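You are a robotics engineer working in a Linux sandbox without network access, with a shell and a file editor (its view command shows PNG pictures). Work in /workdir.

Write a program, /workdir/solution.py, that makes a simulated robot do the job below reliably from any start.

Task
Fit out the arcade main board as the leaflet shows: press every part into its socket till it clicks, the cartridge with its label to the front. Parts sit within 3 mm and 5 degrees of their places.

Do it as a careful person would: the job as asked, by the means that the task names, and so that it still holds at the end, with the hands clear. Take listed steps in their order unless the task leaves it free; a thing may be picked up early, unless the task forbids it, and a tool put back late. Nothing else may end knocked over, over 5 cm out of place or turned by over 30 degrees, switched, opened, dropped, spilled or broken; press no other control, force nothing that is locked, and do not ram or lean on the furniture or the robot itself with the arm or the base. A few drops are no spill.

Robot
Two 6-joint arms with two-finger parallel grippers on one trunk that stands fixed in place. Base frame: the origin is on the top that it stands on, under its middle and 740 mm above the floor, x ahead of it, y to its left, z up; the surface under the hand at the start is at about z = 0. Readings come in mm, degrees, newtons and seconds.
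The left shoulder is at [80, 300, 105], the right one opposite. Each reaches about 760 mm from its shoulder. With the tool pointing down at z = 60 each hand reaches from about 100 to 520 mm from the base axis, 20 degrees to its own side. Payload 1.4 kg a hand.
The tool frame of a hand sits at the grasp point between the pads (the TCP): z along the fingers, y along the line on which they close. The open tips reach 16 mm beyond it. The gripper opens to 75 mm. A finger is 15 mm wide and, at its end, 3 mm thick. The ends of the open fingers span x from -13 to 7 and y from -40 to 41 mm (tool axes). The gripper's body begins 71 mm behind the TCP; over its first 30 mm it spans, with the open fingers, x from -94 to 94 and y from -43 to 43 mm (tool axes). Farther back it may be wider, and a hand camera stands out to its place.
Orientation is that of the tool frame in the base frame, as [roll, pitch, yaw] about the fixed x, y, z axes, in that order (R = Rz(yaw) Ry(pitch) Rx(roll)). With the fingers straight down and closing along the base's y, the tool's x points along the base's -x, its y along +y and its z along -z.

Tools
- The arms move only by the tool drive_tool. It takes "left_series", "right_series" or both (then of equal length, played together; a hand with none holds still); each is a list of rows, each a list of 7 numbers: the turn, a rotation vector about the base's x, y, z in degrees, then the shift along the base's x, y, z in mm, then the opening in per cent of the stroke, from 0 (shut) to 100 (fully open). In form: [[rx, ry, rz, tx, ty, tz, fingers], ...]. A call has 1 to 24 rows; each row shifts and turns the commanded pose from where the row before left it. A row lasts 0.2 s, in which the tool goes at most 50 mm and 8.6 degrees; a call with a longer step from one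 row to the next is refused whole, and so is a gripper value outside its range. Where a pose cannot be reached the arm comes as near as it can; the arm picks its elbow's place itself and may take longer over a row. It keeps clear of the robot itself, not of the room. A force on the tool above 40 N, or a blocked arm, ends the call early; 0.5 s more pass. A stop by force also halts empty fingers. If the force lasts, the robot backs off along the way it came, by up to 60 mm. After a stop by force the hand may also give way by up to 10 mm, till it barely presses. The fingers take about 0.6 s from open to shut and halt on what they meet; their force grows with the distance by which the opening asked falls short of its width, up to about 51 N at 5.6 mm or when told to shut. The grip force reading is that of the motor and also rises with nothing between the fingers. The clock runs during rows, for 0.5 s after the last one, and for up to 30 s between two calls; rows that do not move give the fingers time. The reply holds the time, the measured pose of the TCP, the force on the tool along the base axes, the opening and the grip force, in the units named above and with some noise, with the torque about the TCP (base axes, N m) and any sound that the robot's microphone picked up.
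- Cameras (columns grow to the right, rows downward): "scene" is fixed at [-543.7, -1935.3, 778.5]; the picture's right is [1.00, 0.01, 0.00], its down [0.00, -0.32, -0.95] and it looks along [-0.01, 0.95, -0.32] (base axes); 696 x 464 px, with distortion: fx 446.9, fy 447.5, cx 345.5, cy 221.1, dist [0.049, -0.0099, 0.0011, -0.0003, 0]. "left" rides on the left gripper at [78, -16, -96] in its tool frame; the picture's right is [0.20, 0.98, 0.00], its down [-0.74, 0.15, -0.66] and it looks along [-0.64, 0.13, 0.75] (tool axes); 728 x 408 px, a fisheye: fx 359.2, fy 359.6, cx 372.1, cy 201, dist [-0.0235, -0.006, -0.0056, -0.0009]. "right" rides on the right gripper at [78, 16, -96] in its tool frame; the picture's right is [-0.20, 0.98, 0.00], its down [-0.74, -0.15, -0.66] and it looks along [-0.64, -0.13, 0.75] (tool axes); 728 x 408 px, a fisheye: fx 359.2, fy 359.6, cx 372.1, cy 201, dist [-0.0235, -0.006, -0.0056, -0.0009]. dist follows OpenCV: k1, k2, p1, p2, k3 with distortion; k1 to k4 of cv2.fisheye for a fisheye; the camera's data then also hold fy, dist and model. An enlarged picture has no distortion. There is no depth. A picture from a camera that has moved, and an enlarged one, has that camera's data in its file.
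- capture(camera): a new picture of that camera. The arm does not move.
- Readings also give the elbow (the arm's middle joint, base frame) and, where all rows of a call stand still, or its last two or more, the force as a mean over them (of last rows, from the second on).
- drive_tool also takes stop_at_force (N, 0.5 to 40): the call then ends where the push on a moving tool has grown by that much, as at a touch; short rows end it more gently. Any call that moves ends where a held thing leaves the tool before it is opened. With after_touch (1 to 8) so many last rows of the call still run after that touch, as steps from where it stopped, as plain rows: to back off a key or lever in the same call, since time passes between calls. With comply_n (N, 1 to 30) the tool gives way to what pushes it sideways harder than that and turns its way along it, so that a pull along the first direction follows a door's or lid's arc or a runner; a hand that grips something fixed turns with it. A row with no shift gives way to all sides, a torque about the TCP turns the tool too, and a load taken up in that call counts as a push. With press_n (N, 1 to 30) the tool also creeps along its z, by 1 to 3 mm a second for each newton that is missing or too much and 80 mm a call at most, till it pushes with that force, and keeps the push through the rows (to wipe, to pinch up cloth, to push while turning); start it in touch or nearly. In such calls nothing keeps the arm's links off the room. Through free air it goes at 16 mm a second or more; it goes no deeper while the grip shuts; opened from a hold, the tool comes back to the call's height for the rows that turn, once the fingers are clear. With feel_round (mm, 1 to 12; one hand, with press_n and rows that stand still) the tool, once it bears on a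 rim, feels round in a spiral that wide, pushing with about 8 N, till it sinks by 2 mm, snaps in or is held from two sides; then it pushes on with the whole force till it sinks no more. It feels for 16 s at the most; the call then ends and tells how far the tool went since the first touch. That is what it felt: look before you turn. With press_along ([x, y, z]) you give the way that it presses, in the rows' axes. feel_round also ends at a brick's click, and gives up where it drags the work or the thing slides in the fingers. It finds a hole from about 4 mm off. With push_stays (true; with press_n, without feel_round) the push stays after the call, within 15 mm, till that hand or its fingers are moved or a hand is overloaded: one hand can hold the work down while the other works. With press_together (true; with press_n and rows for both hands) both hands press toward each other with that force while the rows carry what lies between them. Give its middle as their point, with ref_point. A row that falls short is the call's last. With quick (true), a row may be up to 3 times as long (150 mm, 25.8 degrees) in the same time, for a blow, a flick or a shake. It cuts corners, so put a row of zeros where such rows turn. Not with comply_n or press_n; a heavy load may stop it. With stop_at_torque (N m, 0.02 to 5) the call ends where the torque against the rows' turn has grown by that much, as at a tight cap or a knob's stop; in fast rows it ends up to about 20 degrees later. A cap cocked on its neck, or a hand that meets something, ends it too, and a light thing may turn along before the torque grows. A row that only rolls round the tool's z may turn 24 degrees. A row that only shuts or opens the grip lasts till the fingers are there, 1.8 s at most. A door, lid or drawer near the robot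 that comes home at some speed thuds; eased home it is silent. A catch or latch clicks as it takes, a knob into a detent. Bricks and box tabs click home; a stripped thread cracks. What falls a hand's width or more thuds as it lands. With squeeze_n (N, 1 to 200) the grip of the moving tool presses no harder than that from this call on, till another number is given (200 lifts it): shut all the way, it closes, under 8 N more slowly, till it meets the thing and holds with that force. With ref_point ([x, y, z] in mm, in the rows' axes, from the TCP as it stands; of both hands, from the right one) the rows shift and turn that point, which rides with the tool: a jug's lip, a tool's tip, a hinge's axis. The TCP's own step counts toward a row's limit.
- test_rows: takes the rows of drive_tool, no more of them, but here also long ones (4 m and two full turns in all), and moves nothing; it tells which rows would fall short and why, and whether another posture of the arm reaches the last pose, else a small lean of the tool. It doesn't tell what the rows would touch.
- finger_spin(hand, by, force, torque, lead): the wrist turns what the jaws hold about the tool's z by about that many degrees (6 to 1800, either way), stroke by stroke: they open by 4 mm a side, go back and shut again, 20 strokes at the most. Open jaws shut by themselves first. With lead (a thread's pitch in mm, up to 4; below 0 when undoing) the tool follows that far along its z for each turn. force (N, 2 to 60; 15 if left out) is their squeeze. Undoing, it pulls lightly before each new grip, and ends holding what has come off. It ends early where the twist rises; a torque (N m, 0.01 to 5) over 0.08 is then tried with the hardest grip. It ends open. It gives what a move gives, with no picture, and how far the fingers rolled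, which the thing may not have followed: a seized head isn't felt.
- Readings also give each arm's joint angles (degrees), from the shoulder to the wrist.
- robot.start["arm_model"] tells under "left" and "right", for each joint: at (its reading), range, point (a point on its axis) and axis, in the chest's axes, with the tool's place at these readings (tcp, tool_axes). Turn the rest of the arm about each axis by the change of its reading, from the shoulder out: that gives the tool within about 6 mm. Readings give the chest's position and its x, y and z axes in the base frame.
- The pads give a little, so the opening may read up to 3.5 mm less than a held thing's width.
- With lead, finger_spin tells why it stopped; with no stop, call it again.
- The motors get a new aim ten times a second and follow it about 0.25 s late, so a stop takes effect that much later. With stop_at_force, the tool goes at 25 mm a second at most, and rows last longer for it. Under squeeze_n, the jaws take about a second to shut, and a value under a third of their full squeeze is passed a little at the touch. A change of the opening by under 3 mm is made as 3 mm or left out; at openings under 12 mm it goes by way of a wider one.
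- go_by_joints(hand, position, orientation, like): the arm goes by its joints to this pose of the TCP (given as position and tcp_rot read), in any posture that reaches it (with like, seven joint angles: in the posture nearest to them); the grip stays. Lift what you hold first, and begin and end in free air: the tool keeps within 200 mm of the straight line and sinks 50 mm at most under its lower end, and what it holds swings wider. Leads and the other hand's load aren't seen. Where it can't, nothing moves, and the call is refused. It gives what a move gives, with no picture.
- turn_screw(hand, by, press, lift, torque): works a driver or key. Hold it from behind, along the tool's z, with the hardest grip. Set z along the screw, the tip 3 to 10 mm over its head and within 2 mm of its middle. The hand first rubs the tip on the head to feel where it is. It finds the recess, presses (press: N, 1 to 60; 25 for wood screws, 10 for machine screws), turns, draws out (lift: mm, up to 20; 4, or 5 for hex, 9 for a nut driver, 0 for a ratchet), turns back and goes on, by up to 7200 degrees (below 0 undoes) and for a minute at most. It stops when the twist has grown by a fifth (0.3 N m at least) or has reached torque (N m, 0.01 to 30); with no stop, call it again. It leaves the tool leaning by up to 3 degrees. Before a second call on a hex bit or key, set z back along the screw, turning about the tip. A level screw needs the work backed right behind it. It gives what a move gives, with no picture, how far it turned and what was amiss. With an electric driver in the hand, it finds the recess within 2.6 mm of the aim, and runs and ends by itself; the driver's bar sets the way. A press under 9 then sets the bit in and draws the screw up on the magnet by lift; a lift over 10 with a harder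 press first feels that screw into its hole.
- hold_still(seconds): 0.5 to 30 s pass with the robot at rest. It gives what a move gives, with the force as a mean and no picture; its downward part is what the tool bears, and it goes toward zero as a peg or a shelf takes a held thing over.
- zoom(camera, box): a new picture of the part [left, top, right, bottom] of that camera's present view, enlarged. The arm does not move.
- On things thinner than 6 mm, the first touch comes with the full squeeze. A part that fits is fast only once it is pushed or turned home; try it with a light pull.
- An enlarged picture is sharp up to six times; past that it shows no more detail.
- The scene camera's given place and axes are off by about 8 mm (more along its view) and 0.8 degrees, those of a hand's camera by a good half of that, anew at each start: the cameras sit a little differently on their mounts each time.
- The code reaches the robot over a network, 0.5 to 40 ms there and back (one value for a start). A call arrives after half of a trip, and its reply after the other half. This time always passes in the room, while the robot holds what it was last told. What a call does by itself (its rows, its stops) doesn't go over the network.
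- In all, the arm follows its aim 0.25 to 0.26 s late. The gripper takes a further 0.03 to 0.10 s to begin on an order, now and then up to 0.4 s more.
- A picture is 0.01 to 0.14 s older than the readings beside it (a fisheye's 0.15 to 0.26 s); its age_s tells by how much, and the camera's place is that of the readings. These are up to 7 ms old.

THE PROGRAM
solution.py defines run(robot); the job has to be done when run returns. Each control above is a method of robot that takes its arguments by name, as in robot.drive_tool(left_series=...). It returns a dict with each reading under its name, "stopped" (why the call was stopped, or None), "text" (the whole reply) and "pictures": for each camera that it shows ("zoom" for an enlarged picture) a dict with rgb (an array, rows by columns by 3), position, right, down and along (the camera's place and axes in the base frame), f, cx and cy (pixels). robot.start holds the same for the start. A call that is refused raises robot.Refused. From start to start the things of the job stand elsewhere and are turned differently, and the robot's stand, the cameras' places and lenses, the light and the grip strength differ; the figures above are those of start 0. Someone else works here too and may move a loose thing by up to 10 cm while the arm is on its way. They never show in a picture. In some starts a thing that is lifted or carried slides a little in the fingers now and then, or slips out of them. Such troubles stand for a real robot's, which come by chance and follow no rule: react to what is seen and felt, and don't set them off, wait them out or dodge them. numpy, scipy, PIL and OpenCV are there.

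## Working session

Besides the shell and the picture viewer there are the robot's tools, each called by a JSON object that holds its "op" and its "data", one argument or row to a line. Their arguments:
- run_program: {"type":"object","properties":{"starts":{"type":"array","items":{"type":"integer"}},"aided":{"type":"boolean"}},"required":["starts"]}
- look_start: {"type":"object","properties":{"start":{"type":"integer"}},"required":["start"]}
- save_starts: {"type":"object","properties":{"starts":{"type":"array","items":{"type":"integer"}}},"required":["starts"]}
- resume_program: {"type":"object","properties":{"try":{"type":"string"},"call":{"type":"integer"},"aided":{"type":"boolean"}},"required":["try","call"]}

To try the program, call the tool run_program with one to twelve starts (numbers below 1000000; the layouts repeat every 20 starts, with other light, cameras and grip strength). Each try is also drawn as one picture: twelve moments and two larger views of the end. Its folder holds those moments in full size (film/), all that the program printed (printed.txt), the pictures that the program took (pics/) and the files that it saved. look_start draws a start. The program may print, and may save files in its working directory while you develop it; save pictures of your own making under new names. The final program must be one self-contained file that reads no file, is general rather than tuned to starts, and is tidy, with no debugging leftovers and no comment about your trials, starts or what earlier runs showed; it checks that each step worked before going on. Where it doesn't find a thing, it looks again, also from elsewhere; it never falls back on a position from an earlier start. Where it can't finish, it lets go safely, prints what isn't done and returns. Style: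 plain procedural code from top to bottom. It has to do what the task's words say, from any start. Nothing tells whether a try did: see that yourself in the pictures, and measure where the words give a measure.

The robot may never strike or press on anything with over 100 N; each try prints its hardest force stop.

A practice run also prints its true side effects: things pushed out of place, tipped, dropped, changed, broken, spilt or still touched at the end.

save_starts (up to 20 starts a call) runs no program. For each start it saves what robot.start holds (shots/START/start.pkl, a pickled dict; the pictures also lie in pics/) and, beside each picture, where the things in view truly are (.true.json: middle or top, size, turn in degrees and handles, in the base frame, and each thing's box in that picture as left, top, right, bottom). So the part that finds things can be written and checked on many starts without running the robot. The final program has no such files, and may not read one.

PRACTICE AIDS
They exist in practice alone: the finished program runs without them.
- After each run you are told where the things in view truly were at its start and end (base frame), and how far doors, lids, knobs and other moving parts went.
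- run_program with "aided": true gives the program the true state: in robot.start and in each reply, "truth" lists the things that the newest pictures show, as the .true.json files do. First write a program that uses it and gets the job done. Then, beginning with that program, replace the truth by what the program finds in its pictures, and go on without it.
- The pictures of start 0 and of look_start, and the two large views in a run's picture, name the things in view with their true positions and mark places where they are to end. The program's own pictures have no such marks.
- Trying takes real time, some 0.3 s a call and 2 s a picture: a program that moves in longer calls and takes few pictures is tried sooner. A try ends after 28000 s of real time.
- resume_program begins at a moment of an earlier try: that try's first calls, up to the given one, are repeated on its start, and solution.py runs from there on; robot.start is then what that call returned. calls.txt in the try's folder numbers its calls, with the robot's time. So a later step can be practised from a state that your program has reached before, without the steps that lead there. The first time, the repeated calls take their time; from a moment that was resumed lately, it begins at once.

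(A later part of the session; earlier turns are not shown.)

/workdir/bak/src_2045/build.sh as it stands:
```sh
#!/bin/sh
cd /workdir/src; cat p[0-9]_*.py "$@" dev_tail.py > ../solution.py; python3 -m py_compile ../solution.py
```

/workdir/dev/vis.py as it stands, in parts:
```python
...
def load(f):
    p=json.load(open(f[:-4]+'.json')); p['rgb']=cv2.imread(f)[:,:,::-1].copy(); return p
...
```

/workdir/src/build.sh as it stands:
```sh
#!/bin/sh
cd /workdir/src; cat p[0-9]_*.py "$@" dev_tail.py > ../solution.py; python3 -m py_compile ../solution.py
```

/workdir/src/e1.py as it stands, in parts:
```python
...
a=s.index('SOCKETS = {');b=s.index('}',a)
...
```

View /workdir/v/a.png

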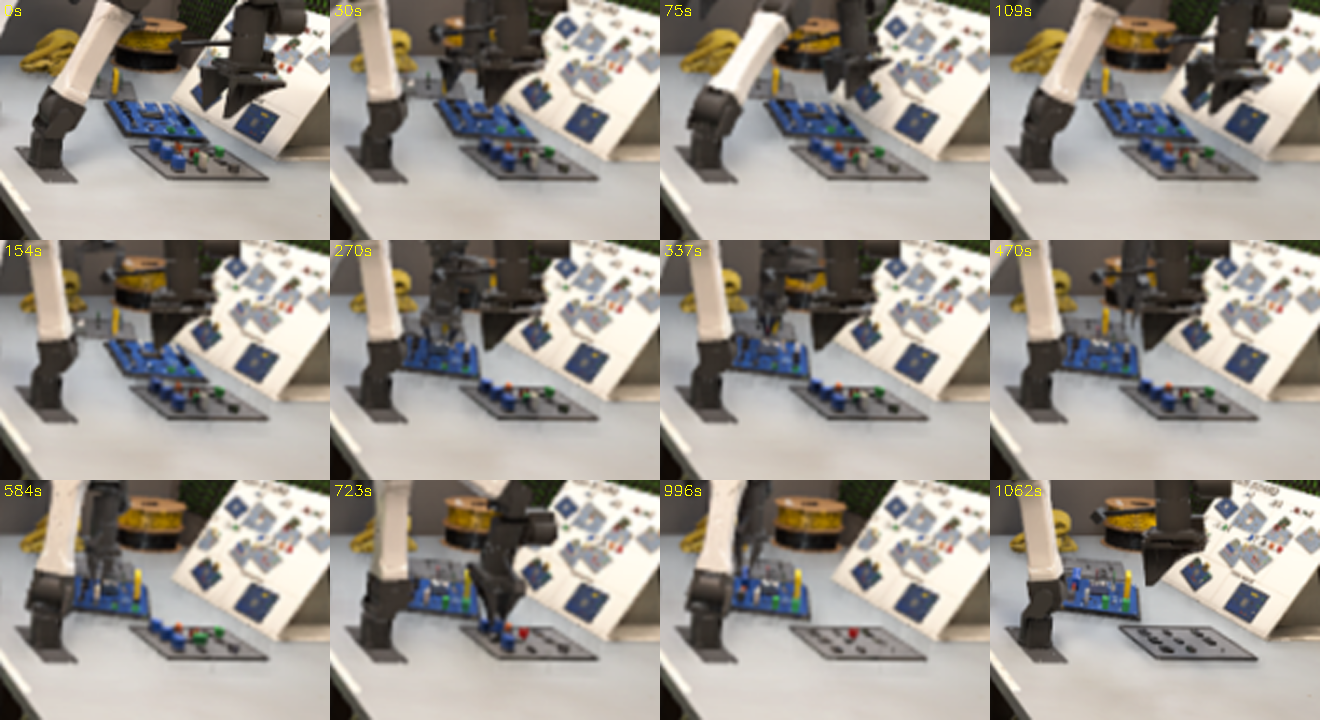

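```bash
cd /workdir; awk '$2>140 && $2<275' runs/039_start93/calls.txt | awk '{printf "%s:%s:%s ", $1,$2,substr($4,1,1)}'; echo; n=$(awk '$2<=154 && $4!="drive_tool"' runs/039_start93/calls.txt | wc -l); echo $n; ls runs/039_start93/pics | grep png | sed -n "$((n-1)),$((n+24))p" | tr '\n' ' '; sed -n '/^def slide_board/,/^def free_place/p;/^def free_way/,/^$/p' src/p6_plan.py | head -70
```

```text
51:143.4:d 52:143.4:z 53:148.4:d 54:148.5:z 55:153.7:d 56:153.7:z 57:159.1:d 58:161.7:d 59:161.7:z 60:197.0:d 61:199.8:d 62:205.2:d 63:207.7:d 64:207.7:z 65:208.8:d 66:213.8:d 67:213.9:c 68:218.3:d 69:218.3:z 70:224.0:d 71:225.9:d 72:231.5:d 73:235.1:d 74:235.1:z 75:238.6:d 76:238.7:z 77:242.2:d 78:242.2:z 79:244.9:d 80:248.5:d 81:248.5:z 82:254.8:d 83:254.8:z 84:255.0:z 85:258.8:d 86:258.9:z 87:259.0:z 88:262.8:d 89:262.8:z 90:265.5:d 91:265.5:z 92:268.2:d 93:268.2:z 94:270.4:d 95:272.0:d 96:273.6:d 
25
062_zoom.png 066_zoom.png 069_zoom.png 071_zoom.png 074_zoom.png 077_zoom.png 084_zoom.png 087_right.png 089_zoom.png 095_zoom.png 098_zoom.png 100_zoom.png 103_zoom.png 106_zoom.png 107_zoom.png 109_zoom.png 110_zoom.png 112_zoom.png 114_zoom.png 116_zoom.png 130_zoom.png 132_zoom.png 135_zoom.png 138_zoom.png 140_zoom.png 141_zoom.png def free_way(board, goal):
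    """Tells whether the board can slide straight to a goal without coming nearer to things."""
    room = board_room(board)
    return all(board_room(moved(board, share * difference(goal, board))) > min(12, room - 1 + 6 * share)
               for share in (1.0, 0.75, 0.5, 0.25))

def slide_board(goal):
    """Takes the board by the CPU's frame and slides it; tells whether it got there."""
    hand, grip = board_grip(goal)
    if hand is None:
        return False
    use(hand)
    start = state["board"]
    fly(hand, eased(hand, shift(0, 0, 32) @ start @ grip), 54)
    for height in (8, 8, 0):
        board = look_at_board(hand)
        if board is None or np.linalg.norm((board - start)[:2, 3]) > 15:
            return False
        (settle if height else glide)(hand, shift(0, 0, height) @ board @ grip)
    down, held = np.array([0, 0, -2.0]), command_for(hand, board @ grip)
    drive(hand, [strained(hand, held, held[:3, 3], down)], 5)
    set_opening(hand, 0)
    start, pull, twist, share = tool(hand), np.zeros(3), 0.0, 0.0
    way = np.r_[(goal @ grip - start)[:2, 3], 0]
    length = np.linalg.norm(way)
    for _ in range(int(length / 12) + 9):
        lag = np.r_[(start - tool(hand))[:2, 3], 0] + share * way
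        if abs(grip_width(hand) - 45) > 4 or share == 1 and lag @ way < 4 * length:
            break
        pull = pull + 0.15 * lag if share else 6 * way / length
        pull *= min(1, 20 / np.linalg.norm(pull))
        twist = float(np.clip(twist + 0.03 * difference(start, tool(hand))[2], -0.3, 0.3))
        share = min(share + (14 if np.linalg.norm(lag) < 12 else 4) / length, 1)
        command = command_for(hand, shift(*share * way) @ start)
        if not drive(hand, [strained(hand, command, place(command, (0, 0, TIP)), pull + down, twist)], 7):
            break
    say("    slide %.2f" % share, lag.round(1), pull.round(1), round(twist, 2), difference(start, tool(hand)).round(1), grip_width(hand))  #D
    glide(hand, moved(tool(hand), np.r_[difference(start, tool(hand))[:2], 0, 0, 0, 0]), 10)
    set_opening(hand, 54)
    state["board"] = shift(*(tool(hand) - start)[:2, 3], 0) @ state["board"]
    state["slid"] = state["slid"] + (tool(hand) - start)[:2, 3]
    state["spell"] += 1
    glide(hand, eased(hand, shift(0, 0, 45) @ tool(hand)))
    return look_at_board(hand) is not None and np.linalg.norm((state["board"] - goal)[:2, 3]) < 15
```

```bash
cd /workdir; python3 - <<'E'
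import cv2,numpy as np
ims=[]
for n in '074_zoom 077_zoom 084_zoom 087_right 089_zoom 095_zoom 098_zoom 100_zoom'.split():
    im=cv2.resize(cv2.imread(f'runs/039_start93/pics/{n}.png'),(320,300),interpolation=cv2.INTER_AREA);cv2.putText(im,n,(3,15),0,0.5,(0,255,255));ims.append(im)
cv2.imwrite('v/a.png',np.vstack([np.hstack(ims[i:i+4]) for i in (0,4)]))
E
python3 - <<'E'
import json
for n in '077_zoom 084_zoom 087_right 089_zoom'.split():
    d=json.load(open(f'/workdir/runs/039_start93/pics/{n}.json'));print(n,{k:d[k] for k in d if k in('position','camera')})
E
```

```text
077_zoom {'position': [342.0, 309.6, 217.8]}
084_zoom {'position': [313.5, 6.4, 150.4]}
087_right {'position': [169.3, -239.9, 249.7]}
089_zoom {'position': [208.8, -92.8, 222.8]}
```

View /workdir/v/a.png

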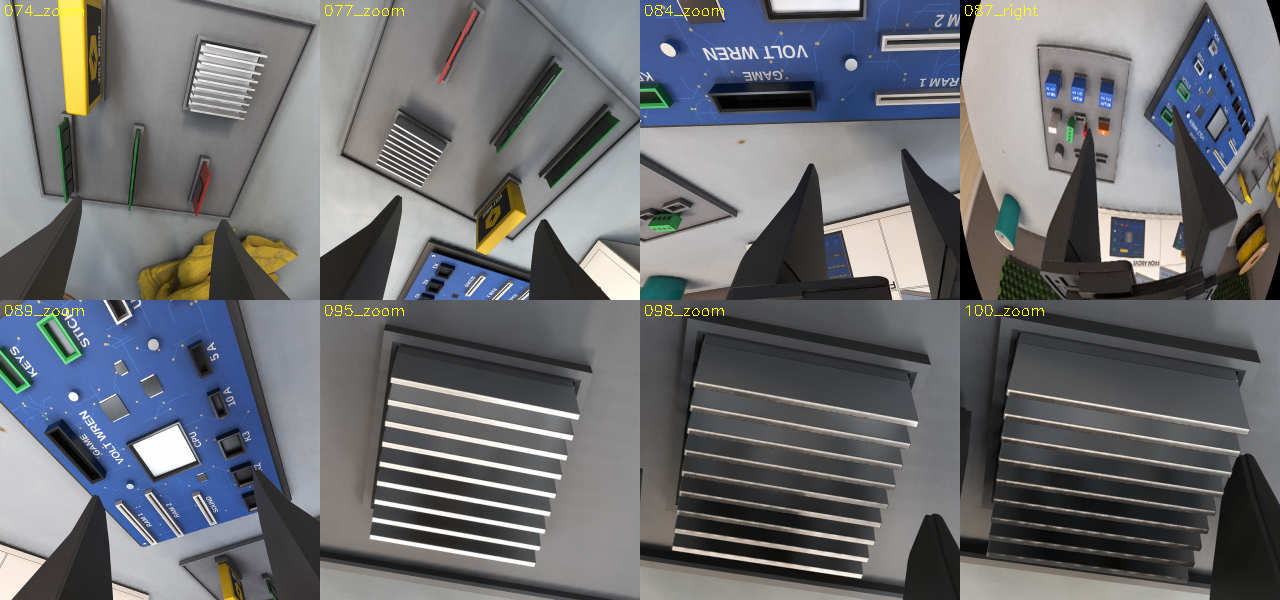

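{"op": "run_program", "data": {
  "starts": [124,110,111,98,82,87]
}}

```text
start 124: the program ran to its end; ended at 1458 s after 647 calls; force stops 0; side effects: none; picture: runs/040_start124/film.png
truly, at the start (base frame, mm): arcade main board middle [300.0, -153.0, 16.0], turned -178.0 degrees; volume knob middle [356.0, -452.0, 14.0], turned 45.0 degrees; large heat sink middle [311.0, 83.0, 17.0], turned 165.0 degrees; memory card middle [387.0, 166.0, 21.0], turned -97.0 degrees; memory card middle [331.0, 173.0, 21.0], turned -97.0 degrees; sound card middle [273.0, 186.0, 23.0], turned -97.0 degrees; blue relay middle [280.0, -351.0, 20.0], turned 37.0 degrees; blue relay middle [260.0, -395.0, 20.0], turned -90.0 degrees; blue relay middle [260.0, -443.0, 20.0], turned -90.0 degrees; red fuse middle [345.0, -398.0, 16.0], turned -98.0 degrees; orange fuse middle [321.0, -351.0, 16.0], turned -123.0 degrees; terminal plug middle [370.0, -347.0, 17.0], turned -90.0 degrees; terminal plug middle [370.0, -395.0, 17.0], turned -90.0 degrees; wireless dongle middle [308.0, -443.0, 23.0], turned -90.0 degrees; game cartridge middle [356.0, 88.0, 36.0], turned -97.0 degrees; yellow t-shirt middle [299.0, 367.0, 32.0], its own corners (two of the hem, then the upper outer ends) [[295.0, 446.0, 1.0], [303.0, 374.0, 1.0], [201.0, 318.0, 1.0], [376.0, 422.0, 1.0]], the middle of its top edge [277.0, 283.0, 5.0], 20% lying open
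truly, at the end (base frame, mm): arcade main board middle [312.0, -161.0, 16.0], turned -179.0 degrees; volume knob middle [220.0, -103.0, 32.0], turned -101.0 degrees; large heat sink middle [321.0, -158.0, 28.0], turned -178.0 degrees; memory card middle [391.0, -221.0, 32.0], turned 2.0 degrees; memory card middle [390.0, -189.0, 32.0], turned 2.0 degrees; sound card middle [399.0, -151.0, 34.0], turned 2.0 degrees; blue relay middle [408.0, -105.0, 30.0], turned 1.0 degrees; blue relay middle [372.0, -105.0, 30.0], turned -179.0 degrees; blue relay middle [336.0, -106.0, 30.0], turned 1.0 degrees; red fuse middle [298.0, -105.0, 27.0], turned 2.0 degrees; orange fuse middle [264.0, -106.0, 26.0], turned -179.0 degrees; terminal plug middle [217.0, -219.0, 27.0], turned -179.0 degrees; terminal plug middle [216.0, -177.0, 27.0], turned -179.0 degrees; wireless dongle middle [215.0, -137.0, 33.0], turned -179.0 degrees; game cartridge middle [289.0, -219.0, 47.0], turned -178.0 degrees; yellow t-shirt middle [299.0, 367.0, 31.0], its own corners (two of the hem, then the upper outer ends) [[295.0, 446.0, 1.0], [303.0, 374.0, 1.0], [201.0, 318.0, 1.0], [376.0, 422.0, 1.0]], the middle of its top edge [277.0, 283.0, 5.0], 20% lying open
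All parts have clicked home.

start 110: the program ran to its end; ended at 1724 s after 710 calls; force stops 0; side effects: none; picture: runs/040_start110/film.png
truly, at the start (base frame, mm): arcade main board middle [255.0, -25.0, 16.0], turned -76.0 degrees; volume knob middle [320.0, -343.0, 14.0], turned -90.0 degrees; large heat sink middle [225.0, 193.0, 17.0], turned -90.0 degrees; memory card middle [336.0, 271.0, 21.0], turned -90.0 degrees; memory card middle [280.0, 271.0, 21.0], turned -90.0 degrees; sound card middle [220.0, 277.0, 23.0], turned -90.0 degrees; blue relay middle [210.0, -247.0, 20.0], turned -90.0 degrees; blue relay middle [210.0, -295.0, 20.0], turned -90.0 degrees; blue relay middle [210.0, -343.0, 20.0], turned -90.0 degrees; red fuse middle [280.0, -291.0, 16.0], turned 37.0 degrees; orange fuse middle [280.0, -244.0, 8.0], turned 135.0 degrees; terminal plug middle [304.0, -248.0, 17.0], turned -107.0 degrees; terminal plug middle [320.0, -295.0, 17.0], turned -90.0 degrees; wireless dongle middle [258.0, -343.0, 23.0], turned -90.0 degrees; game cartridge middle [315.0, 190.0, 36.0], turned -90.0 degrees; component tray middle [270.0, -295.0, 7.0], turned -90.0 degrees
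truly, at the end (base frame, mm): arcade main board middle [255.0, -25.0, 16.0], turned -76.0 degrees; volume knob middle [219.0, -127.0, 32.0], turned -77.0 degrees; large heat sink middle [250.0, -16.0, 28.0], turned -76.0 degrees; memory card middle [296.0, 66.0, 32.0], turned -76.0 degrees; memory card middle [265.0, 58.0, 32.0], turned -76.0 degrees; sound card middle [226.0, 59.0, 34.0], turned -76.0 degrees; blue relay middle [179.0, 57.0, 30.0], turned -76.0 degrees; blue relay middle [188.0, 22.0, 31.0], turned -76.0 degrees; blue relay middle [197.0, -13.0, 30.0], turned -76.0 degrees; red fuse middle [204.0, -50.0, 26.0], turned 104.0 degrees; orange fuse middle [150.0, -207.0, 3.0], turned -107.0 degrees; terminal plug middle [293.0, -114.0, 27.0], turned -76.0 degrees; terminal plug middle [333.0, -104.0, 27.0], turned -76.0 degrees; wireless dongle middle [254.0, -124.0, 33.0], turned -76.0 degrees; game cartridge middle [318.0, -34.0, 47.0], turned -76.0 degrees; yellow t-shirt middle [249.0, 467.0, 32.0], its own corners (two of the hem, then the upper outer ends) [[245.0, 546.0, 1.0], [253.0, 474.0, 1.0], [151.0, 418.0, 1.0], [326.0, 522.0, 1.0]], the middle of its top edge [227.0, 383.0, 5.0], 20% lying open
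Not done: orange fuse in 5 A

start 111: the program ran to its end; ended at 1034 s after 517 calls; force stops 0; side effects: none; picture: runs/040_start111/film.png
truly, at the start (base frame, mm): arcade main board middle [362.0, -1.0, 16.0], turned -86.0 degrees; volume knob middle [345.0, -350.0, 14.0], turned 40.0 degrees; large heat sink middle [287.0, 198.0, 17.0], turned -93.0 degrees; memory card middle [402.0, 270.0, 21.0], turned -93.0 degrees; memory card middle [346.0, 273.0, 21.0], turned -93.0 degrees; sound card middle [287.0, 282.0, 23.0], turned -93.0 degrees; blue relay middle [285.0, -236.0, 20.0], turned 52.0 degrees; blue relay middle [260.0, -295.0, 20.0], turned -90.0 degrees; blue relay middle [260.0, -343.0, 20.0], turned -90.0 degrees; red fuse middle [308.0, -295.0, 16.0], turned -90.0 degrees; orange fuse middle [341.0, -295.0, 16.0], turned -67.0 degrees; terminal plug middle [370.0, -247.0, 17.0], turned -90.0 degrees; terminal plug middle [329.0, -253.0, 17.0], turned 59.0 degrees; wireless dongle middle [308.0, -343.0, 23.0], turned -90.0 degrees; game cartridge middle [377.0, 190.0, 36.0], turned -93.0 degrees; card tray middle [334.0, 238.0, 7.0], turned -93.0 degrees
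truly, at the end (base frame, mm): arcade main board middle [363.0, -3.0, 16.0], turned -87.0 degrees; volume knob middle [308.0, -96.0, 32.0], turned 134.0 degrees; large heat sink middle [359.0, 7.0, 28.0], turned -87.0 degrees; memory card middle [420.0, 78.0, 32.0], turned -87.0 degrees; memory card middle [388.0, 77.0, 32.0], turned -87.0 degrees; sound card middle [350.0, 85.0, 34.0], turned -87.0 degrees; blue relay middle [303.0, 92.0, 31.0], turned 93.0 degrees; blue relay middle [305.0, 56.0, 30.0], turned -87.0 degrees; blue relay middle [307.0, 20.0, 31.0], turned -87.0 degrees; red fuse middle [308.0, -18.0, 26.0], turned -87.0 degrees; orange fuse middle [309.0, -52.0, 26.0], turned -87.0 degrees; terminal plug middle [424.0, -96.0, 27.0], turned -87.0 degrees; terminal plug middle [382.0, -98.0, 27.0], turned 93.0 degrees; wireless dongle middle [342.0, -100.0, 33.0], turned -87.0 degrees; game cartridge middle [422.0, -24.0, 47.0], turned -87.0 degrees; yellow t-shirt middle [299.0, 467.0, 32.0], its own corners (two of the hem, then the upper outer ends) [[295.0, 546.0, 1.0], [303.0, 474.0, 1.0], [201.0, 418.0, 1.0], [376.0, 522.0, 1.0]], the middle of its top edge [277.0, 383.0, 5.0], 20% lying open
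All parts have clicked home.

start 98: the program ran to its end; ended at 1042 s after 511 calls; force stops 0; side effects: none; picture: runs/040_start98/film.png
truly, at the start (base frame, mm): arcade main board middle [378.0, -51.0, 16.0], turned -99.0 degrees; volume knob middle [395.0, -346.0, 14.0], turned -99.0 degrees; large heat sink middle [322.0, 202.0, 17.0], turned -97.0 degrees; memory card middle [442.0, 265.0, 21.0], turned -97.0 degrees; memory card middle [387.0, 272.0, 21.0], turned -97.0 degrees; sound card middle [328.0, 286.0, 23.0], turned -97.0 degrees; blue relay middle [310.0, -247.0, 20.0], turned -90.0 degrees; blue relay middle [310.0, -295.0, 20.0], turned -90.0 degrees; blue relay middle [310.0, -343.0, 20.0], turned -90.0 degrees; red fuse middle [358.0, -295.0, 16.0], turned -90.0 degrees; orange fuse middle [358.0, -247.0, 16.0], turned -90.0 degrees; terminal plug middle [420.0, -247.0, 17.0], turned -90.0 degrees; terminal plug middle [420.0, -295.0, 17.0], turned -90.0 degrees; wireless dongle middle [358.0, -343.0, 23.0], turned -90.0 degrees; game cartridge middle [411.0, 188.0, 36.0], turned -97.0 degrees; component tray middle [370.0, -295.0, 7.0], turned -90.0 degrees
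truly, at the end (base frame, mm): arcade main board middle [378.0, -57.0, 16.0], turned -100.0 degrees; volume knob middle [303.0, -135.0, 32.0], turned -20.0 degrees; large heat sink middle [377.0, -46.0, 28.0], turned -100.0 degrees; memory card middle [452.0, 10.0, 32.0], turned -100.0 degrees; memory card middle [421.0, 15.0, 32.0], turned -100.0 degrees; sound card middle [385.0, 31.0, 34.0], turned -100.0 degrees; blue relay middle [329.0, -22.0, 30.0], turned -100.0 degrees; blue relay middle [341.0, 49.0, 30.0], turned -100.0 degrees; blue relay middle [335.0, 14.0, 30.0], turned -100.0 degrees; red fuse middle [321.0, -59.0, 26.0], turned -100.0 degrees; orange fuse middle [315.0, -93.0, 26.0], turned -100.0 degrees; terminal plug middle [375.0, -154.0, 27.0], turned -100.0 degrees; terminal plug middle [417.0, -161.0, 27.0], turned -100.0 degrees; wireless dongle middle [336.0, -147.0, 33.0], turned -100.0 degrees; game cartridge middle [431.0, -90.0, 47.0], turned -100.0 degrees; yellow t-shirt middle [349.0, 467.0, 32.0], its own corners (two of the hem, then the upper outer ends) [[345.0, 546.0, 1.0], [353.0, 474.0, 1.0], [251.0, 418.0, 1.0], [426.0, 522.0, 1.0]], the middle of its top edge [327.0, 383.0, 5.0], 20% lying open
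All parts have clicked home.

start 82: the program ran to its end; ended at 955 s after 472 calls; force stops 0; side effects: none; picture: runs/040_start82/film.png
truly, at the start (base frame, mm): arcade main board middle [253.0, 24.0, 16.0], turned -72.0 degrees; volume knob middle [320.0, -293.0, 14.0], turned -90.0 degrees; large heat sink middle [223.0, 239.0, 17.0], turned -89.0 degrees; memory card middle [333.0, 319.0, 21.0], turned -89.0 degrees; memory card middle [277.0, 318.0, 21.0], turned -89.0 degrees; sound card middle [217.0, 323.0, 23.0], turned -89.0 degrees; blue relay middle [236.0, -250.0, 20.0], turned -63.0 degrees; blue relay middle [210.0, -293.0, 20.0], turned -90.0 degrees; red fuse middle [275.0, -262.0, 16.0], turned 137.0 degrees; orange fuse middle [258.0, -197.0, 16.0], turned -90.0 degrees; terminal plug middle [291.0, -191.0, 17.0], turned 28.0 degrees; terminal plug middle [320.0, -245.0, 17.0], turned -90.0 degrees; wireless dongle middle [258.0, -293.0, 23.0], turned -90.0 degrees; game cartridge middle [313.0, 237.0, 36.0], turned -89.0 degrees; card tray middle [268.0, 282.0, 7.0], turned -89.0 degrees; component tray middle [270.0, -245.0, 7.0], turned -90.0 degrees
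truly, at the end (base frame, mm): arcade main board middle [253.0, 24.0, 16.0], turned -72.0 degrees; volume knob middle [224.0, -80.0, 32.0], turned -73.0 degrees; large heat sink middle [247.0, 33.0, 28.0], turned -72.0 degrees; memory card middle [288.0, 117.0, 32.0], turned -72.0 degrees; memory card middle [258.0, 107.0, 32.0], turned -72.0 degrees; sound card middle [219.0, 105.0, 34.0], turned -72.0 degrees; blue relay middle [183.0, 66.0, 30.0], turned -72.0 degrees; blue relay middle [172.0, 101.0, 30.0], turned -72.0 degrees; blue relay middle [194.0, 32.0, 30.0], turned -72.0 degrees; red fuse middle [203.0, -5.0, 26.0], turned 108.0 degrees; orange fuse middle [214.0, -37.0, 26.0], turned -72.0 degrees; terminal plug middle [296.0, -63.0, 27.0], turned 108.0 degrees; terminal plug middle [336.0, -50.0, 28.0], turned -72.0 degrees; wireless dongle middle [258.0, -75.0, 33.0], turned -72.0 degrees; game cartridge middle [316.0, 19.0, 47.0], turned -72.0 degrees; yellow t-shirt middle [249.0, 517.0, 32.0], its own corners (two of the hem, then the upper outer ends) [[245.0, 596.0, 1.0], [253.0, 524.0, 1.0], [151.0, 468.0, 1.0], [326.0, 572.0, 1.0]], the middle of its top edge [227.0, 433.0, 5.0], 20% lying open
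All parts have clicked home.

start 87: the program ran to its end; ended at 1530 s after 708 calls; force stops 0; side effects: none; picture: runs/040_start87/film.png
truly, at the start (base frame, mm): arcade main board middle [317.0, 34.0, 16.0], turned -3.0 degrees; volume knob middle [370.0, -293.0, 14.0], turned -90.0 degrees; large heat sink middle [275.0, 241.0, 17.0], turned -88.0 degrees; memory card middle [383.0, 324.0, 21.0], turned -88.0 degrees; memory card middle [327.0, 321.0, 21.0], turned -88.0 degrees; sound card middle [267.0, 325.0, 23.0], turned -88.0 degrees; blue relay middle [260.0, -197.0, 20.0], turned -90.0 degrees; blue relay middle [260.0, -245.0, 20.0], turned -90.0 degrees; blue relay middle [260.0, -293.0, 20.0], turned -90.0 degrees; red fuse middle [308.0, -245.0, 16.0], turned -90.0 degrees; orange fuse middle [308.0, -197.0, 16.0], turned -90.0 degrees; terminal plug middle [370.0, -197.0, 17.0], turned -90.0 degrees; terminal plug middle [370.0, -245.0, 17.0], turned -90.0 degrees; wireless dongle middle [308.0, -293.0, 23.0], turned -90.0 degrees; game cartridge middle [365.0, 242.0, 36.0], turned -88.0 degrees; card tray middle [318.0, 285.0, 7.0], turned -88.0 degrees
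truly, at the end (base frame, mm): arcade main board middle [312.0, 31.0, 16.0], turned -1.0 degrees; volume knob middle [400.0, -31.0, 32.0], turned 179.0 degrees; large heat sink middle [302.0, 29.0, 28.0], turned -1.0 degrees; memory card middle [235.0, 95.0, 32.0], turned -1.0 degrees; memory card middle [235.0, 63.0, 32.0], turned -1.0 degrees; sound card middle [224.0, 26.0, 34.0], turned -1.0 degrees; blue relay middle [212.0, -20.0, 31.0], turned -2.0 degrees; blue relay middle [248.0, -21.0, 31.0], turned -1.0 degrees; blue relay middle [284.0, -22.0, 31.0], turned -1.0 degrees; red fuse middle [322.0, -25.0, 26.0], turned -1.0 degrees; orange fuse middle [356.0, -26.0, 27.0], turned -1.0 degrees; terminal plug middle [408.0, 43.0, 27.0], turned -1.0 degrees; terminal plug middle [409.0, 85.0, 28.0], turned -2.0 degrees; wireless dongle middle [407.0, 3.0, 34.0], turned -2.0 degrees; game cartridge middle [337.0, 89.0, 47.0], turned -1.0 degrees; yellow t-shirt middle [299.0, 517.0, 32.0], its own corners (two of the hem, then the upper outer ends) [[295.0, 596.0, 1.0], [303.0, 524.0, 1.0], [201.0, 468.0, 1.0], [376.0, 572.0, 1.0]], the middle of its top edge [277.0, 433.0, 5.0], 20% lying open
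All parts have clicked home.
```

```bash
cd /workdir; python3 dev/ver.py <<'E'
124: 312 -161 16 -179; 220 -103 32 -101; 321 -158 28 -178; 391 -221 32 2; 390 -189 32 2; 399 -151 34 2; 408 -105 30 1; 372 -105 30 -179; 336 -106 30 1; 298 -105 27 2; 264 -106 26 -179; 217 -219 27 -179; 216 -177 27 -179; 215 -137 33 -179; 289 -219 47 -178
111: 363 -3 16 -87; 308 -96 32 134; 359 7 28 -87; 420 78 32 -87; 388 77 32 -87; 350 85 34 -87; 303 92 31 93; 305 56 30 -87; 307 20 31 -87; 308 -18 26 -87; 309 -52 26 -87; 424 -96 27 -87; 382 -98 27 93; 342 -100 33 -87; 422 -24 47 -87
98: 378 -57 16 -100; 303 -135 32 -20; 377 -46 28 -100; 452 10 32 -100; 421 15 32 -100; 385 31 34 -100; 329 -22 30 -100; 341 49 30 -100; 335 14 30 -100; 321 -59 26 -100; 315 -93 26 -100; 375 -154 27 -100; 417 -161 27 -100; 336 -147 33 -100; 431 -90 47 -100
82: 253 24 16 -72; 224 -80 32 -73; 247 33 28 -72; 288 117 32 -72; 258 107 32 -72; 219 105 34 -72; 183 66 30 -72; 172 101 30 -72; 194 32 30 -72; 203 -5 26 108; 214 -37 26 -72; 296 -63 27 108; 336 -50 28 -72; 258 -75 33 -72; 316 19 47 -72
87: 312 31 16 -1; 400 -31 32 179; 302 29 28 -1; 235 95 32 -1; 235 63 32 -1; 224 26 34 -1; 212 -20 31 -2; 248 -21 31 -1; 284 -22 31 -1; 322 -25 26 -1; 356 -26 27 -1; 408 43 27 -1; 409 85 28 -2; 407 3 34 -2; 337 89 47 -1
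E
cd src; ./build.sh; cat p6_plan.py | sed -n '1,75p;/^def meeting_place/,/^def slide_board/p;/^def free_place/,$p'
```

```text
124 14 parts; worst xy 1.4 mm, z 0.5 mm, turn 1 deg
111 14 parts; worst xy 1.0 mm, z 0.5 mm, turn 0 deg
98 14 parts; worst xy 1.1 mm, z 0.5 mm, turn 0 deg
82 14 parts; worst xy 0.8 mm, z 0.5 mm, turn 0 deg
87 14 parts; worst xy 1.7 mm, z 0.5 mm, turn 1 deg


# ---------------------------------------------------------------------------------------------
# Choosing grasps

def thickness(kind, quarter):
    return max(2 * KINDS[kind]["half"][1 - quarter % 2], 4)


def grasp(kind, quarter, lean):
    """The tool's pose in the part's frame: turned by quarters, leaned about the pads."""
    pads = shift(0, 0, KINDS[kind]["tips"] + 6) @ turn(2, 90 * quarter) @ turn(1, lean)
    return pads @ shift(0, 0, TIP - 6) @ DOWN


def reach_cost(hand, pose):
    """What speaks against working at this pose: ends of the joints, the trunk near by."""
    spare = min(reach(hand, pose), reach(hand, shift(0, 0, 22) @ pose) + 1)
    near = min(np.hypot(*place(pose, point)[:2]) for point in ((-94, 0, -71), (0, 0, 0), (110, 0, -96)))
    if spare < 3 or near < 75 or not in_bounds(hand, pose):
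        return 1000.0
    return 0.3 * max(14 - spare, 0) ** 2 + 0.5 * max(105 - near, 0)


def room_cost(gap):
    return 1000.0 if gap < 0.7 else 3 * max(4 - gap, 0) ** 2


def best_sight(hand, pose, width, solids):
    """With the tool at a pose over the board: which way to look for vias, and how many show there."""
    camera, vias = pose @ lens_mount(hand), np.c_[VIAS, np.zeros(len(VIAS))]
    seen = place(inverse(camera), vias)
    free = ~hidden(camera[:3, 3], vias, finger_solids(pose, width) + solids, -0.1)
    worth = free * np.clip((230 - seen[:, 2]) / 80, 0, 1) * (seen[:, 2] > 30)
    count, right = max((worth @ (np.abs(seen[:, :2] / seen[:, 2:] - (right, -0.1)) < 0.68).all(1) - abs(right), right)
                       for right in (0, -0.2, 0.2, -0.4, 0.4))
    return right, count


def socket_grasps(name, hand, filled):
    """The grasps that leave room at a socket, as (cost, quarter, lean)."""
    kind, solids, options = SOCKETS[name][0], board_solids(filled), []
    for quarter, lean in itertools.product((0, 2) if "card" in kind else range(4), LEANS):
        pose, width = seat(name) @ grasp(kind, quarter, lean), thickness(kind, quarter)
        cost = room_cost(clearance(place(pose, hand_points(max(width + 7, 13))), solids))
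        if cost < 1000:
            vias = best_sight(hand, shift(0, 0, SOCKETS[name][4]) @ pose, width, solids[1:])[1]
            cost += 0.8 * abs(lean) + 0.6 * max(10 - vias, 0) ** 2
            cost += 0 if quarter % 2 == 0 or kind in ("knob", "heat sink") else 10 if width < 30 else 30
            options.append((cost, quarter, lean))
    return options


def turns_of(kind, step=30):
    """The turns about its upright axis that leave a part the same."""
    return range(0, 360, step) if kind == "knob" else (0,) if "mark" in KINDS[kind] else (0, 180)


def roomiest(at, width, solids, rooms):
    """The cost and the opening at which the hand best fits round a part of this width."""
    openings = [min(max(width + room, 13), STROKE) for room in rooms]
    return min((rooms[0] - room + room_cost(clearance(place(at, hand_points(opening)), solids)), opening)
               for room, opening in zip(rooms, openings))


def near_solids(part):
    middle = place(part["pose"], [middle_of(part["kind"])])
    return [solid for solid in obstacles(part) if clearance(middle, [solid]) < 130]


def standing_options(part, hand):
    """The ways in which a hand can take a standing part, by (hand, quarter, lean).

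    The pose in each is the part's, turned about where it looks the same all round.
    """
def meeting_place(take, first):
    """A pose of a part in the air at which both hands reach it by their grips, or None."""
    points, best = hand_points(STROKE / 2)[-230::4], (1000.0, None)
    for x, y, z, roll, lean, side in itertools.product((230, 290), (-70, 0, 70), (160, 210), range(-105, 106, 15),
                                                       range(0, 91, 15), range(-60, 61, 15)):
        pose = facing(take["hand"], x, y, z, roll, lean, side) @ inverse(take["grip"])
        cost = 0.2 * np.hypot(lean, side) + 0.05 * z
        for each, back in itertools.product((take, first), (0, STAND_OFF)):
            if cost < best[0]:
                q, spare = joints(each["hand"], pose @ each["grip"] @ shift(0, 0, -back))
                cost += 1000 if spare < 8 or q[2] < JOINT_LOW[2] + 32 else 0.1 * max(22 - spare, 0) ** 2
        if cost < best[0]:
            hands = np.vstack([place(pose @ each["grip"], points) for each in (take, first)])
            if hands[:, 2].min() > CLEAR_HEIGHT + 10 and 90 < hands[:, 0].min() and hands[:, 0].max() < 400:
                best = cost, pose
    say("   meeting", round(best[0]))  #D
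    return best[1]


def free_place(hand, kind, pose, grips):
def free_place(hand, kind, pose, grips):
    """A pose on the bare bench, tilted as this one, at which a hand reaches a part by all these grips.
    """A pose on the bare bench, tilted as this one, at which a hand reaches a part by all these grips.


    An upright part is turned as nearly like the board as can be.
    An upright part is turned as nearly like the board as can be.
    """
    """
    rest = shift(*-place(pose, middle_of(kind))[:2], -underside(kind, pose)) @ pose
    rest = shift(*-place(pose, middle_of(kind))[:2], -underside(kind, pose)) @ pose
    solids = obstacles() + robot_solids() + [box(tray, TRAY_HALF, 0, 9) for tray in state["trays"].values()]
    solids = obstacles() + robot_solids() + [box(tray, TRAY_HALF, 0, 9) for tray in state["trays"].values()]
    best = 1000.0, None
    best = 1000.0, None
    for x, y in itertools.product(range(130, 381, 25), np.arange(*tray_lines(), 25)):
    for x, y in itertools.product(range(130, 381, 25), np.arange(*tray_lines(), 25)):
        cost = 4 * max(55 - clearance(np.array([(x, y, 4.0)]), solids), 0)
        cost = 4 * max(55 - clearance(np.array([(x, y, 4.0)]), solids), 0)
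        for yaw in range(0, 360, 20) if cost < min(best[0], 130) else ():
        for yaw in range(0, 360, 20) if cost < min(best[0], 130) else ():
            goal = level(x, y, 0, yaw) @ rest
            goal = level(x, y, 0, yaw) @ rest
            total = cost + sum(reach_cost(hand, goal @ grip) for grip in grips)
            total = cost + sum(reach_cost(hand, goal @ grip) for grip in grips)
            total += 0.05 * np.linalg.norm((goal - pose)[:2, 3])
            total += 0.05 * np.linalg.norm((goal - pose)[:2, 3])
            total += 0.3 * abs(wrap(heading(goal) - heading(state["board"]))) * upright(pose)
            total += 0.3 * abs(wrap(heading(goal) - heading(state["board"]))) * upright(pose)
            if total < best[0]:
            if total < best[0]:
                best = total, goal
                best = total, goal
    return best[1]
    return best[1]




# ---------------------------------------------------------------------------------------------
# ---------------------------------------------------------------------------------------------
# Sliding the board to where the arms reach its sockets
# Sliding the board to where the arms reach its sockets


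def board_room(board):
def board_room(board):
    """How far the board at this pose stays from the trays, the loose parts and the robot."""
    """How far the board at this pose stays from the trays, the loose parts and the robot."""
    rim = [(x, y, -14) for x in np.linspace(-128, 128, 17) for y in np.linspace(-88, 88, 12)]
    rim = [(x, y, -14) for x in np.linspace(-128, 128, 17) for y in np.linspace(-88, 88, 12)]
    solids = [box(tray, TRAY_HALF, 0, 20) for tray in state["trays"].values()]
    solids = [box(tray, TRAY_HALF, 0, 20) for tray in state["trays"].values()]
    solids += [part_solid(part["kind"], part["pose"]) for part in state["parts"]
    solids += [part_solid(part["kind"], part["pose"]) for part in state["parts"]
               if floor_at(part["pose"][:2, 3]) == 0]
               if floor_at(part["pose"][:2, 3]) == 0]
    return clearance(place(board, rim), solids + robot_solids())
    return clearance(place(board, rim), solids + robot_solids())




def free_way(board, goal):
def free_way(board, goal):
    """Tells whether the board can slide straight to a goal without coming nearer to things."""
    """Tells whether the board can slide straight to a goal without coming nearer to things."""
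    room = board_room(board)
    room = board_room(board)
    return all(board_room(moved(board, share * difference(goal, board))) > min(12, room - 1 + 6 * share)
    return all(board_room(moved(board, share * difference(goal, board))) > min(12, room - 1 + 6 * share)
               for share in (1.0, 0.75, 0.5, 0.25))
               for share in (1.0, 0.75, 0.5, 0.25))




def better_place(names):
def better_place(names):
    """A pose of the board that suits these sockets, above all the first, better; or None."""
    """A pose of the board that suits these sockets, above all the first, better; or None."""
    board = state["board"]
    board = state["board"]


    def cost(pose):
    def cost(pose):
        plans = [best_plan(name, pose, state["filled"] + names[:i])["cost"] for i, name in enumerate(names)]
        plans = [best_plan(name, pose, state["filled"] + names[:i])["cost"] for i, name in enumerate(names)]
        same = [side_of(SOCKETS[name][0]) == side_of(SOCKETS[names[0]][0]) for name in names]
        same = [side_of(SOCKETS[name][0]) == side_of(SOCKETS[names[0]][0]) for name in names]
        return plans[0] + sum(min(each, 150 if near else 60) for each, near in zip(plans[1:], same[1:]))
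        return plans[0] + sum(min(each, 150 if near else 60) for each, near in zip(plans[1:], same[1:]))


    best = cost(board) - 40, None
    best = cost(board) - 40, None
    for x, y in itertools.product(range(210, 331, 20), range(-140, 141, 20)):
    for x, y in itertools.product(range(210, 331, 20), range(-140, 141, 20)):
        goal = level(x, y, PCB_TOP, heading(board))
        goal = level(x, y, PCB_TOP, heading(board))
        if free_way(board, goal):
        if free_way(board, goal):
            total = cost(goal) + 0.05 * np.linalg.norm((goal - board)[:2, 3])
            total = cost(goal) + 0.05 * np.linalg.norm((goal - board)[:2, 3])
            if total < best[0]:
            if total < best[0]:
                best = total, goal
                best = total, goal
    return best[1]
    return best[1]




def place_away_from(part):
def place_away_from(part):
    """A pose of the board that no longer hems in a part beside it; None if it doesn't now or there is none."""
    """A pose of the board that no longer hems in a part beside it; None if it doesn't now or there is none."""
    board, corners = state["board"], place(part["pose"], part_corners(part["kind"]))
    board, corners = state["board"], place(part["pose"], part_corners(part["kind"]))


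    def gap(pose):
    def gap(pose):
        return min(clearance(corners * (1, 1, 0), [box(pose, BOARD_HALF, -99, 99)]), 40)
        return min(clearance(corners * (1, 1, 0), [box(pose, BOARD_HALF, -99, 99)]), 40)


    goals = [shift(x, y, 0) @ board for x, y in itertools.product(range(-60, 61, 20), repeat=2)]
    goals = [shift(x, y, 0) @ board for x, y in itertools.product(range(-60, 61, 20), repeat=2)]
    goals = [goal for goal in goals if gap(goal) > max(gap(board) + 15, 20) and free_way(board, goal)]
    goals = [goal for goal in goals if gap(goal) > max(gap(board) + 15, 20) and free_way(board, goal)]
    goals.sort(key=lambda goal: np.linalg.norm((goal - board)[:2, 3]) - 3 * gap(goal))
    goals.sort(key=lambda goal: np.linalg.norm((goal - board)[:2, 3]) - 3 * gap(goal))
    overhangs = any(floor_at(corner) != PCB_TOP for corner in corners)
    overhangs = any(floor_at(corner) != PCB_TOP for corner in corners)
    return next((goal for goal in goals if board_grip(goal)[0]), None) if overhangs and gap(board) < 15 else None
    return next((goal for goal in goals if board_grip(goal)[0]), None) if overhangs and gap(board) < 15 else None




def board_grip(goal):
def board_grip(goal):
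    """The hand and the pose, in the board's frame, to slide the board by the CPU's frame."""
    """The hand and the pose, in the board's frame, to slide the board by the CPU's frame."""
    board, best = state["board"], (1000.0, None, None)
    board, best = state["board"], (1000.0, None, None)
    way = (goal - board)[:3, 3] / np.linalg.norm((goal - board)[:3, 3])
    way = (goal - board)[:3, 3] / np.linalg.norm((goal - board)[:3, 3])
    solids = board_solids(state["filled"])[2:]
    solids = board_solids(state["filled"])[2:]
    for hand, quarter, lean in itertools.product(SIDE, range(4), range(-30, 31, 10)):
    for hand, quarter, lean in itertools.product(SIDE, range(4), range(-30, 31, 10)):
        height = 0.6 + 5.6 * abs(np.sin(np.radians(lean)))
        height = 0.6 + 5.6 * abs(np.sin(np.radians(lean)))
        grip = shift(*SOCKETS["CPU"][1:3], height) @ turn(2, 90 * quarter) @ turn(1, lean) @ shift(0, 0, TIP) @ DOWN
        grip = shift(*SOCKETS["CPU"][1:3], height) @ turn(2, 90 * quarter) @ turn(1, lean) @ shift(0, 0, TIP) @ DOWN
        poses = [board @ grip, moved(board, difference(goal, board) / 2) @ grip, goal @ grip]
        poses = [board @ grip, moved(board, difference(goal, board) / 2) @ grip, goal @ grip]
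        cost = abs(lean) + 15 * abs(way @ poses[0][:3, 1]) + max(reach_cost(hand, pose) for pose in poses)
        cost = abs(lean) + 15 * abs(way @ poses[0][:3, 1]) + max(reach_cost(hand, pose) for pose in poses)
        if cost < best[0]:
        if cost < best[0]:
            spare = min(joints(hand, strained(hand, reading_for(hand, pose), pose[:3, 3], 13 * way))[1]
            spare = min(joints(hand, strained(hand, reading_for(hand, pose), pose[:3, 3], 13 * way))[1]
                        for pose in poses)
                        for pose in poses)
            cost += 0.5 * max(4 - spare, 0) ** 2 + room_cost(clearance(place(grip, hand_points(54)), solids))
            cost += 0.5 * max(4 - spare, 0) ** 2 + room_cost(clearance(place(grip, hand_points(54)), solids))
            if cost < best[0]:
            if cost < best[0]:
                best = cost, hand, grip
                best = cost, hand, grip
    say("   board grip", round(best[0]), best[1])  #D
    say("   board grip", round(best[0]), best[1])  #D
    return best[1:]
    return best[1:]




def look_at_board(hand):
def look_at_board(hand):
    """Finds the board's pose anew from where the hand is; gives it as seen, or None."""
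    """Finds the board's pose anew from where the hand is; gives it as seen, or None."""
    solids = board_solids(state["filled"])[1:]
    solids = board_solids(state["filled"])[1:]
    right = best_sight(hand, inverse(state["board"]) @ tool(hand), grip_width(hand), solids)[0]
    right = best_sight(hand, inverse(state["board"]) @ tool(hand), grip_width(hand), solids)[0]
    picture = zoom(hand, right, -0.15, 0.7)
    picture = zoom(hand, right, -0.15, 0.7)
    board = see_board(picture)
    board = see_board(picture)
    keep(picture, "board", board=board)  #D
    keep(picture, "board", board=board)  #D
    if board is not None:
    if board is not None:
        state["board"] = levelled(board, PCB_TOP)
        state["board"] = levelled(board, PCB_TOP)
    return board
    return board




def slide_board(goal):
def slide_board(goal):
    """Takes the board by the CPU's frame and slides it; tells whether it got there."""
    hand, grip = board_grip(goal)
    if hand is None:
        return False
    use(hand)
    start = state["board"]
    fly(hand, eased(hand, shift(0, 0, 32) @ start @ grip), 54)
    for height in (8, 8, 0):
        board = look_at_board(hand)
        if board is None or np.linalg.norm((board - start)[:2, 3]) > 15:
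            return False
        (settle if height else glide)(hand, shift(0, 0, height) @ board @ grip)
    down, held = np.array([0, 0, -2.0]), command_for(hand, board @ grip)
    drive(hand, [strained(hand, held, held[:3, 3], down)], 5)
    set_opening(hand, 0)
    start, pull, twist, share = tool(hand), np.zeros(3), 0.0, 0.0
    way = np.r_[(goal @ grip - start)[:2, 3], 0]
    length = np.linalg.norm(way)
    for _ in range(int(length / 12) + 9):
        lag = np.r_[(start - tool(hand))[:2, 3], 0] + share * way
        if abs(grip_width(hand) - 45) > 4 or share == 1 and lag @ way < 4 * length:
            break
        pull = pull + 0.15 * lag if share else 6 * way / length
        pull *= min(1, 20 / np.linalg.norm(pull))
        twist = float(np.clip(twist + 0.03 * difference(start, tool(hand))[2], -0.3, 0.3))
        share = min(share + (14 if np.linalg.norm(lag) < 12 else 4) / length, 1)
        command = command_for(hand, shift(*share * way) @ start)
        if not drive(hand, [strained(hand, command, place(command, (0, 0, TIP)), pull + down, twist)], 7):
            break
    say("    slide %.2f" % share, lag.round(1), pull.round(1), round(twist, 2), difference(start, tool(hand)).round(1), grip_width(hand))  #D
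    glide(hand, moved(tool(hand), np.r_[difference(start, tool(hand))[:2], 0, 0, 0, 0]), 10)
    set_opening(hand, 54)
    state["board"] = shift(*(tool(hand) - start)[:2, 3], 0) @ state["board"]
    state["slid"] = state["slid"] + (tool(hand) - start)[:2, 3]
    state["spell"] += 1
    glide(hand, eased(hand, shift(0, 0, 45) @ tool(hand)))
    return look_at_board(hand) is not None and np.linalg.norm((state["board"] - goal)[:2, 3]) < 15
```

{"op": "run_program", "data": {
  "starts": [110,87]
}}

```text
start 110: the program ran to its end; ended at 1305 s after 583 calls; force stops 0; side effects: none; picture: runs/041_start110/film.png
truly, at the start (base frame, mm): arcade main board middle [255.0, -25.0, 16.0], turned -76.0 degrees; volume knob middle [320.0, -343.0, 14.0], turned -90.0 degrees; large heat sink middle [225.0, 193.0, 17.0], turned -90.0 degrees; memory card middle [336.0, 271.0, 21.0], turned -90.0 degrees; memory card middle [280.0, 271.0, 21.0], turned -90.0 degrees; sound card middle [220.0, 277.0, 23.0], turned -90.0 degrees; blue relay middle [210.0, -247.0, 20.0], turned -90.0 degrees; blue relay middle [210.0, -295.0, 20.0], turned -90.0 degrees; blue relay middle [210.0, -343.0, 20.0], turned -90.0 degrees; red fuse middle [280.0, -291.0, 16.0], turned 37.0 degrees; orange fuse middle [280.0, -244.0, 8.0], turned 135.0 degrees; terminal plug middle [304.0, -248.0, 17.0], turned -107.0 degrees; terminal plug middle [320.0, -295.0, 17.0], turned -90.0 degrees; wireless dongle middle [258.0, -343.0, 23.0], turned -90.0 degrees; game cartridge middle [315.0, 190.0, 36.0], turned -90.0 degrees; component tray middle [270.0, -295.0, 7.0], turned -90.0 degrees
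truly, at the end (base frame, mm): arcade main board middle [255.0, -24.0, 16.0], turned -76.0 degrees; volume knob middle [219.0, -126.0, 32.0], turned -77.0 degrees; large heat sink middle [250.0, -15.0, 28.0], turned -76.0 degrees; memory card middle [297.0, 66.0, 32.0], turned -76.0 degrees; memory card middle [266.0, 59.0, 32.0], turned -76.0 degrees; sound card middle [226.0, 59.0, 34.0], turned -76.0 degrees; blue relay middle [179.0, 57.0, 30.0], turned -76.0 degrees; blue relay middle [197.0, -12.0, 30.0], turned -76.0 degrees; blue relay middle [188.0, 23.0, 31.0], turned -76.0 degrees; red fuse middle [204.0, -50.0, 26.0], turned 103.0 degrees; orange fuse middle [212.0, -82.0, 27.0], turned -75.0 degrees; terminal plug middle [293.0, -114.0, 27.0], turned -76.0 degrees; terminal plug middle [333.0, -104.0, 27.0], turned -76.0 degrees; wireless dongle middle [254.0, -124.0, 33.0], turned -76.0 degrees; game cartridge middle [318.0, -34.0, 47.0], turned -76.0 degrees; yellow t-shirt middle [249.0, 467.0, 32.0], its own corners (two of the hem, then the upper outer ends) [[245.0, 546.0, 1.0], [253.0, 474.0, 1.0], [151.0, 418.0, 1.0], [326.0, 522.0, 1.0]], the middle of its top edge [227.0, 383.0, 5.0], 20% lying open
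FAILED 5 A held ['right'] call 475
All parts have clicked home.
pecks  | slips 3 stops 0 calls 583 pics 195

start 87: the program ran to its end; ended at 1079 s after 520 calls; force stops 0; side effects: none; picture: runs/041_start87/film.png
truly, at the start (base frame, mm): arcade main board middle [317.0, 34.0, 16.0], turned -3.0 degrees; volume knob middle [370.0, -293.0, 14.0], turned -90.0 degrees; large heat sink middle [275.0, 241.0, 17.0], turned -88.0 degrees; memory card middle [383.0, 324.0, 21.0], turned -88.0 degrees; memory card middle [327.0, 321.0, 21.0], turned -88.0 degrees; sound card middle [267.0, 325.0, 23.0], turned -88.0 degrees; blue relay middle [260.0, -197.0, 20.0], turned -90.0 degrees; blue relay middle [260.0, -245.0, 20.0], turned -90.0 degrees; blue relay middle [260.0, -293.0, 20.0], turned -90.0 degrees; red fuse middle [308.0, -245.0, 16.0], turned -90.0 degrees; orange fuse middle [308.0, -197.0, 16.0], turned -90.0 degrees; terminal plug middle [370.0, -197.0, 17.0], turned -90.0 degrees; terminal plug middle [370.0, -245.0, 17.0], turned -90.0 degrees; wireless dongle middle [308.0, -293.0, 23.0], turned -90.0 degrees; game cartridge middle [365.0, 242.0, 36.0], turned -88.0 degrees; card tray middle [318.0, 285.0, 7.0], turned -88.0 degrees
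truly, at the end (base frame, mm): arcade main board middle [315.0, 27.0, 16.0], turned -2.0 degrees; volume knob middle [403.0, -36.0, 32.0], turned 178.0 degrees; large heat sink middle [305.0, 24.0, 28.0], turned -2.0 degrees; memory card middle [239.0, 91.0, 32.0], turned -2.0 degrees; memory card middle [238.0, 59.0, 32.0], turned -2.0 degrees; sound card middle [227.0, 21.0, 34.0], turned -2.0 degrees; blue relay middle [288.0, -27.0, 30.0], turned -1.0 degrees; blue relay middle [252.0, -25.0, 31.0], turned -2.0 degrees; blue relay middle [216.0, -24.0, 30.0], turned -2.0 degrees; red fuse middle [326.0, -30.0, 26.0], turned -2.0 degrees; orange fuse middle [360.0, -31.0, 26.0], turned -2.0 degrees; terminal plug middle [412.0, 38.0, 27.0], turned -1.0 degrees; terminal plug middle [413.0, 80.0, 28.0], turned -2.0 degrees; wireless dongle middle [411.0, -2.0, 33.0], turned -1.0 degrees; game cartridge middle [341.0, 84.0, 47.0], turned -1.0 degrees; yellow t-shirt middle [299.0, 517.0, 32.0], its own corners (two of the hem, then the upper outer ends) [[295.0, 596.0, 1.0], [303.0, 524.0, 1.0], [201.0, 468.0, 1.0], [376.0, 572.0, 1.0]], the middle of its top edge [277.0, 433.0, 5.0], 20% lying open
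All parts have clicked home.
pecks  | slips 2 stops 1 calls 520 pics 166
```

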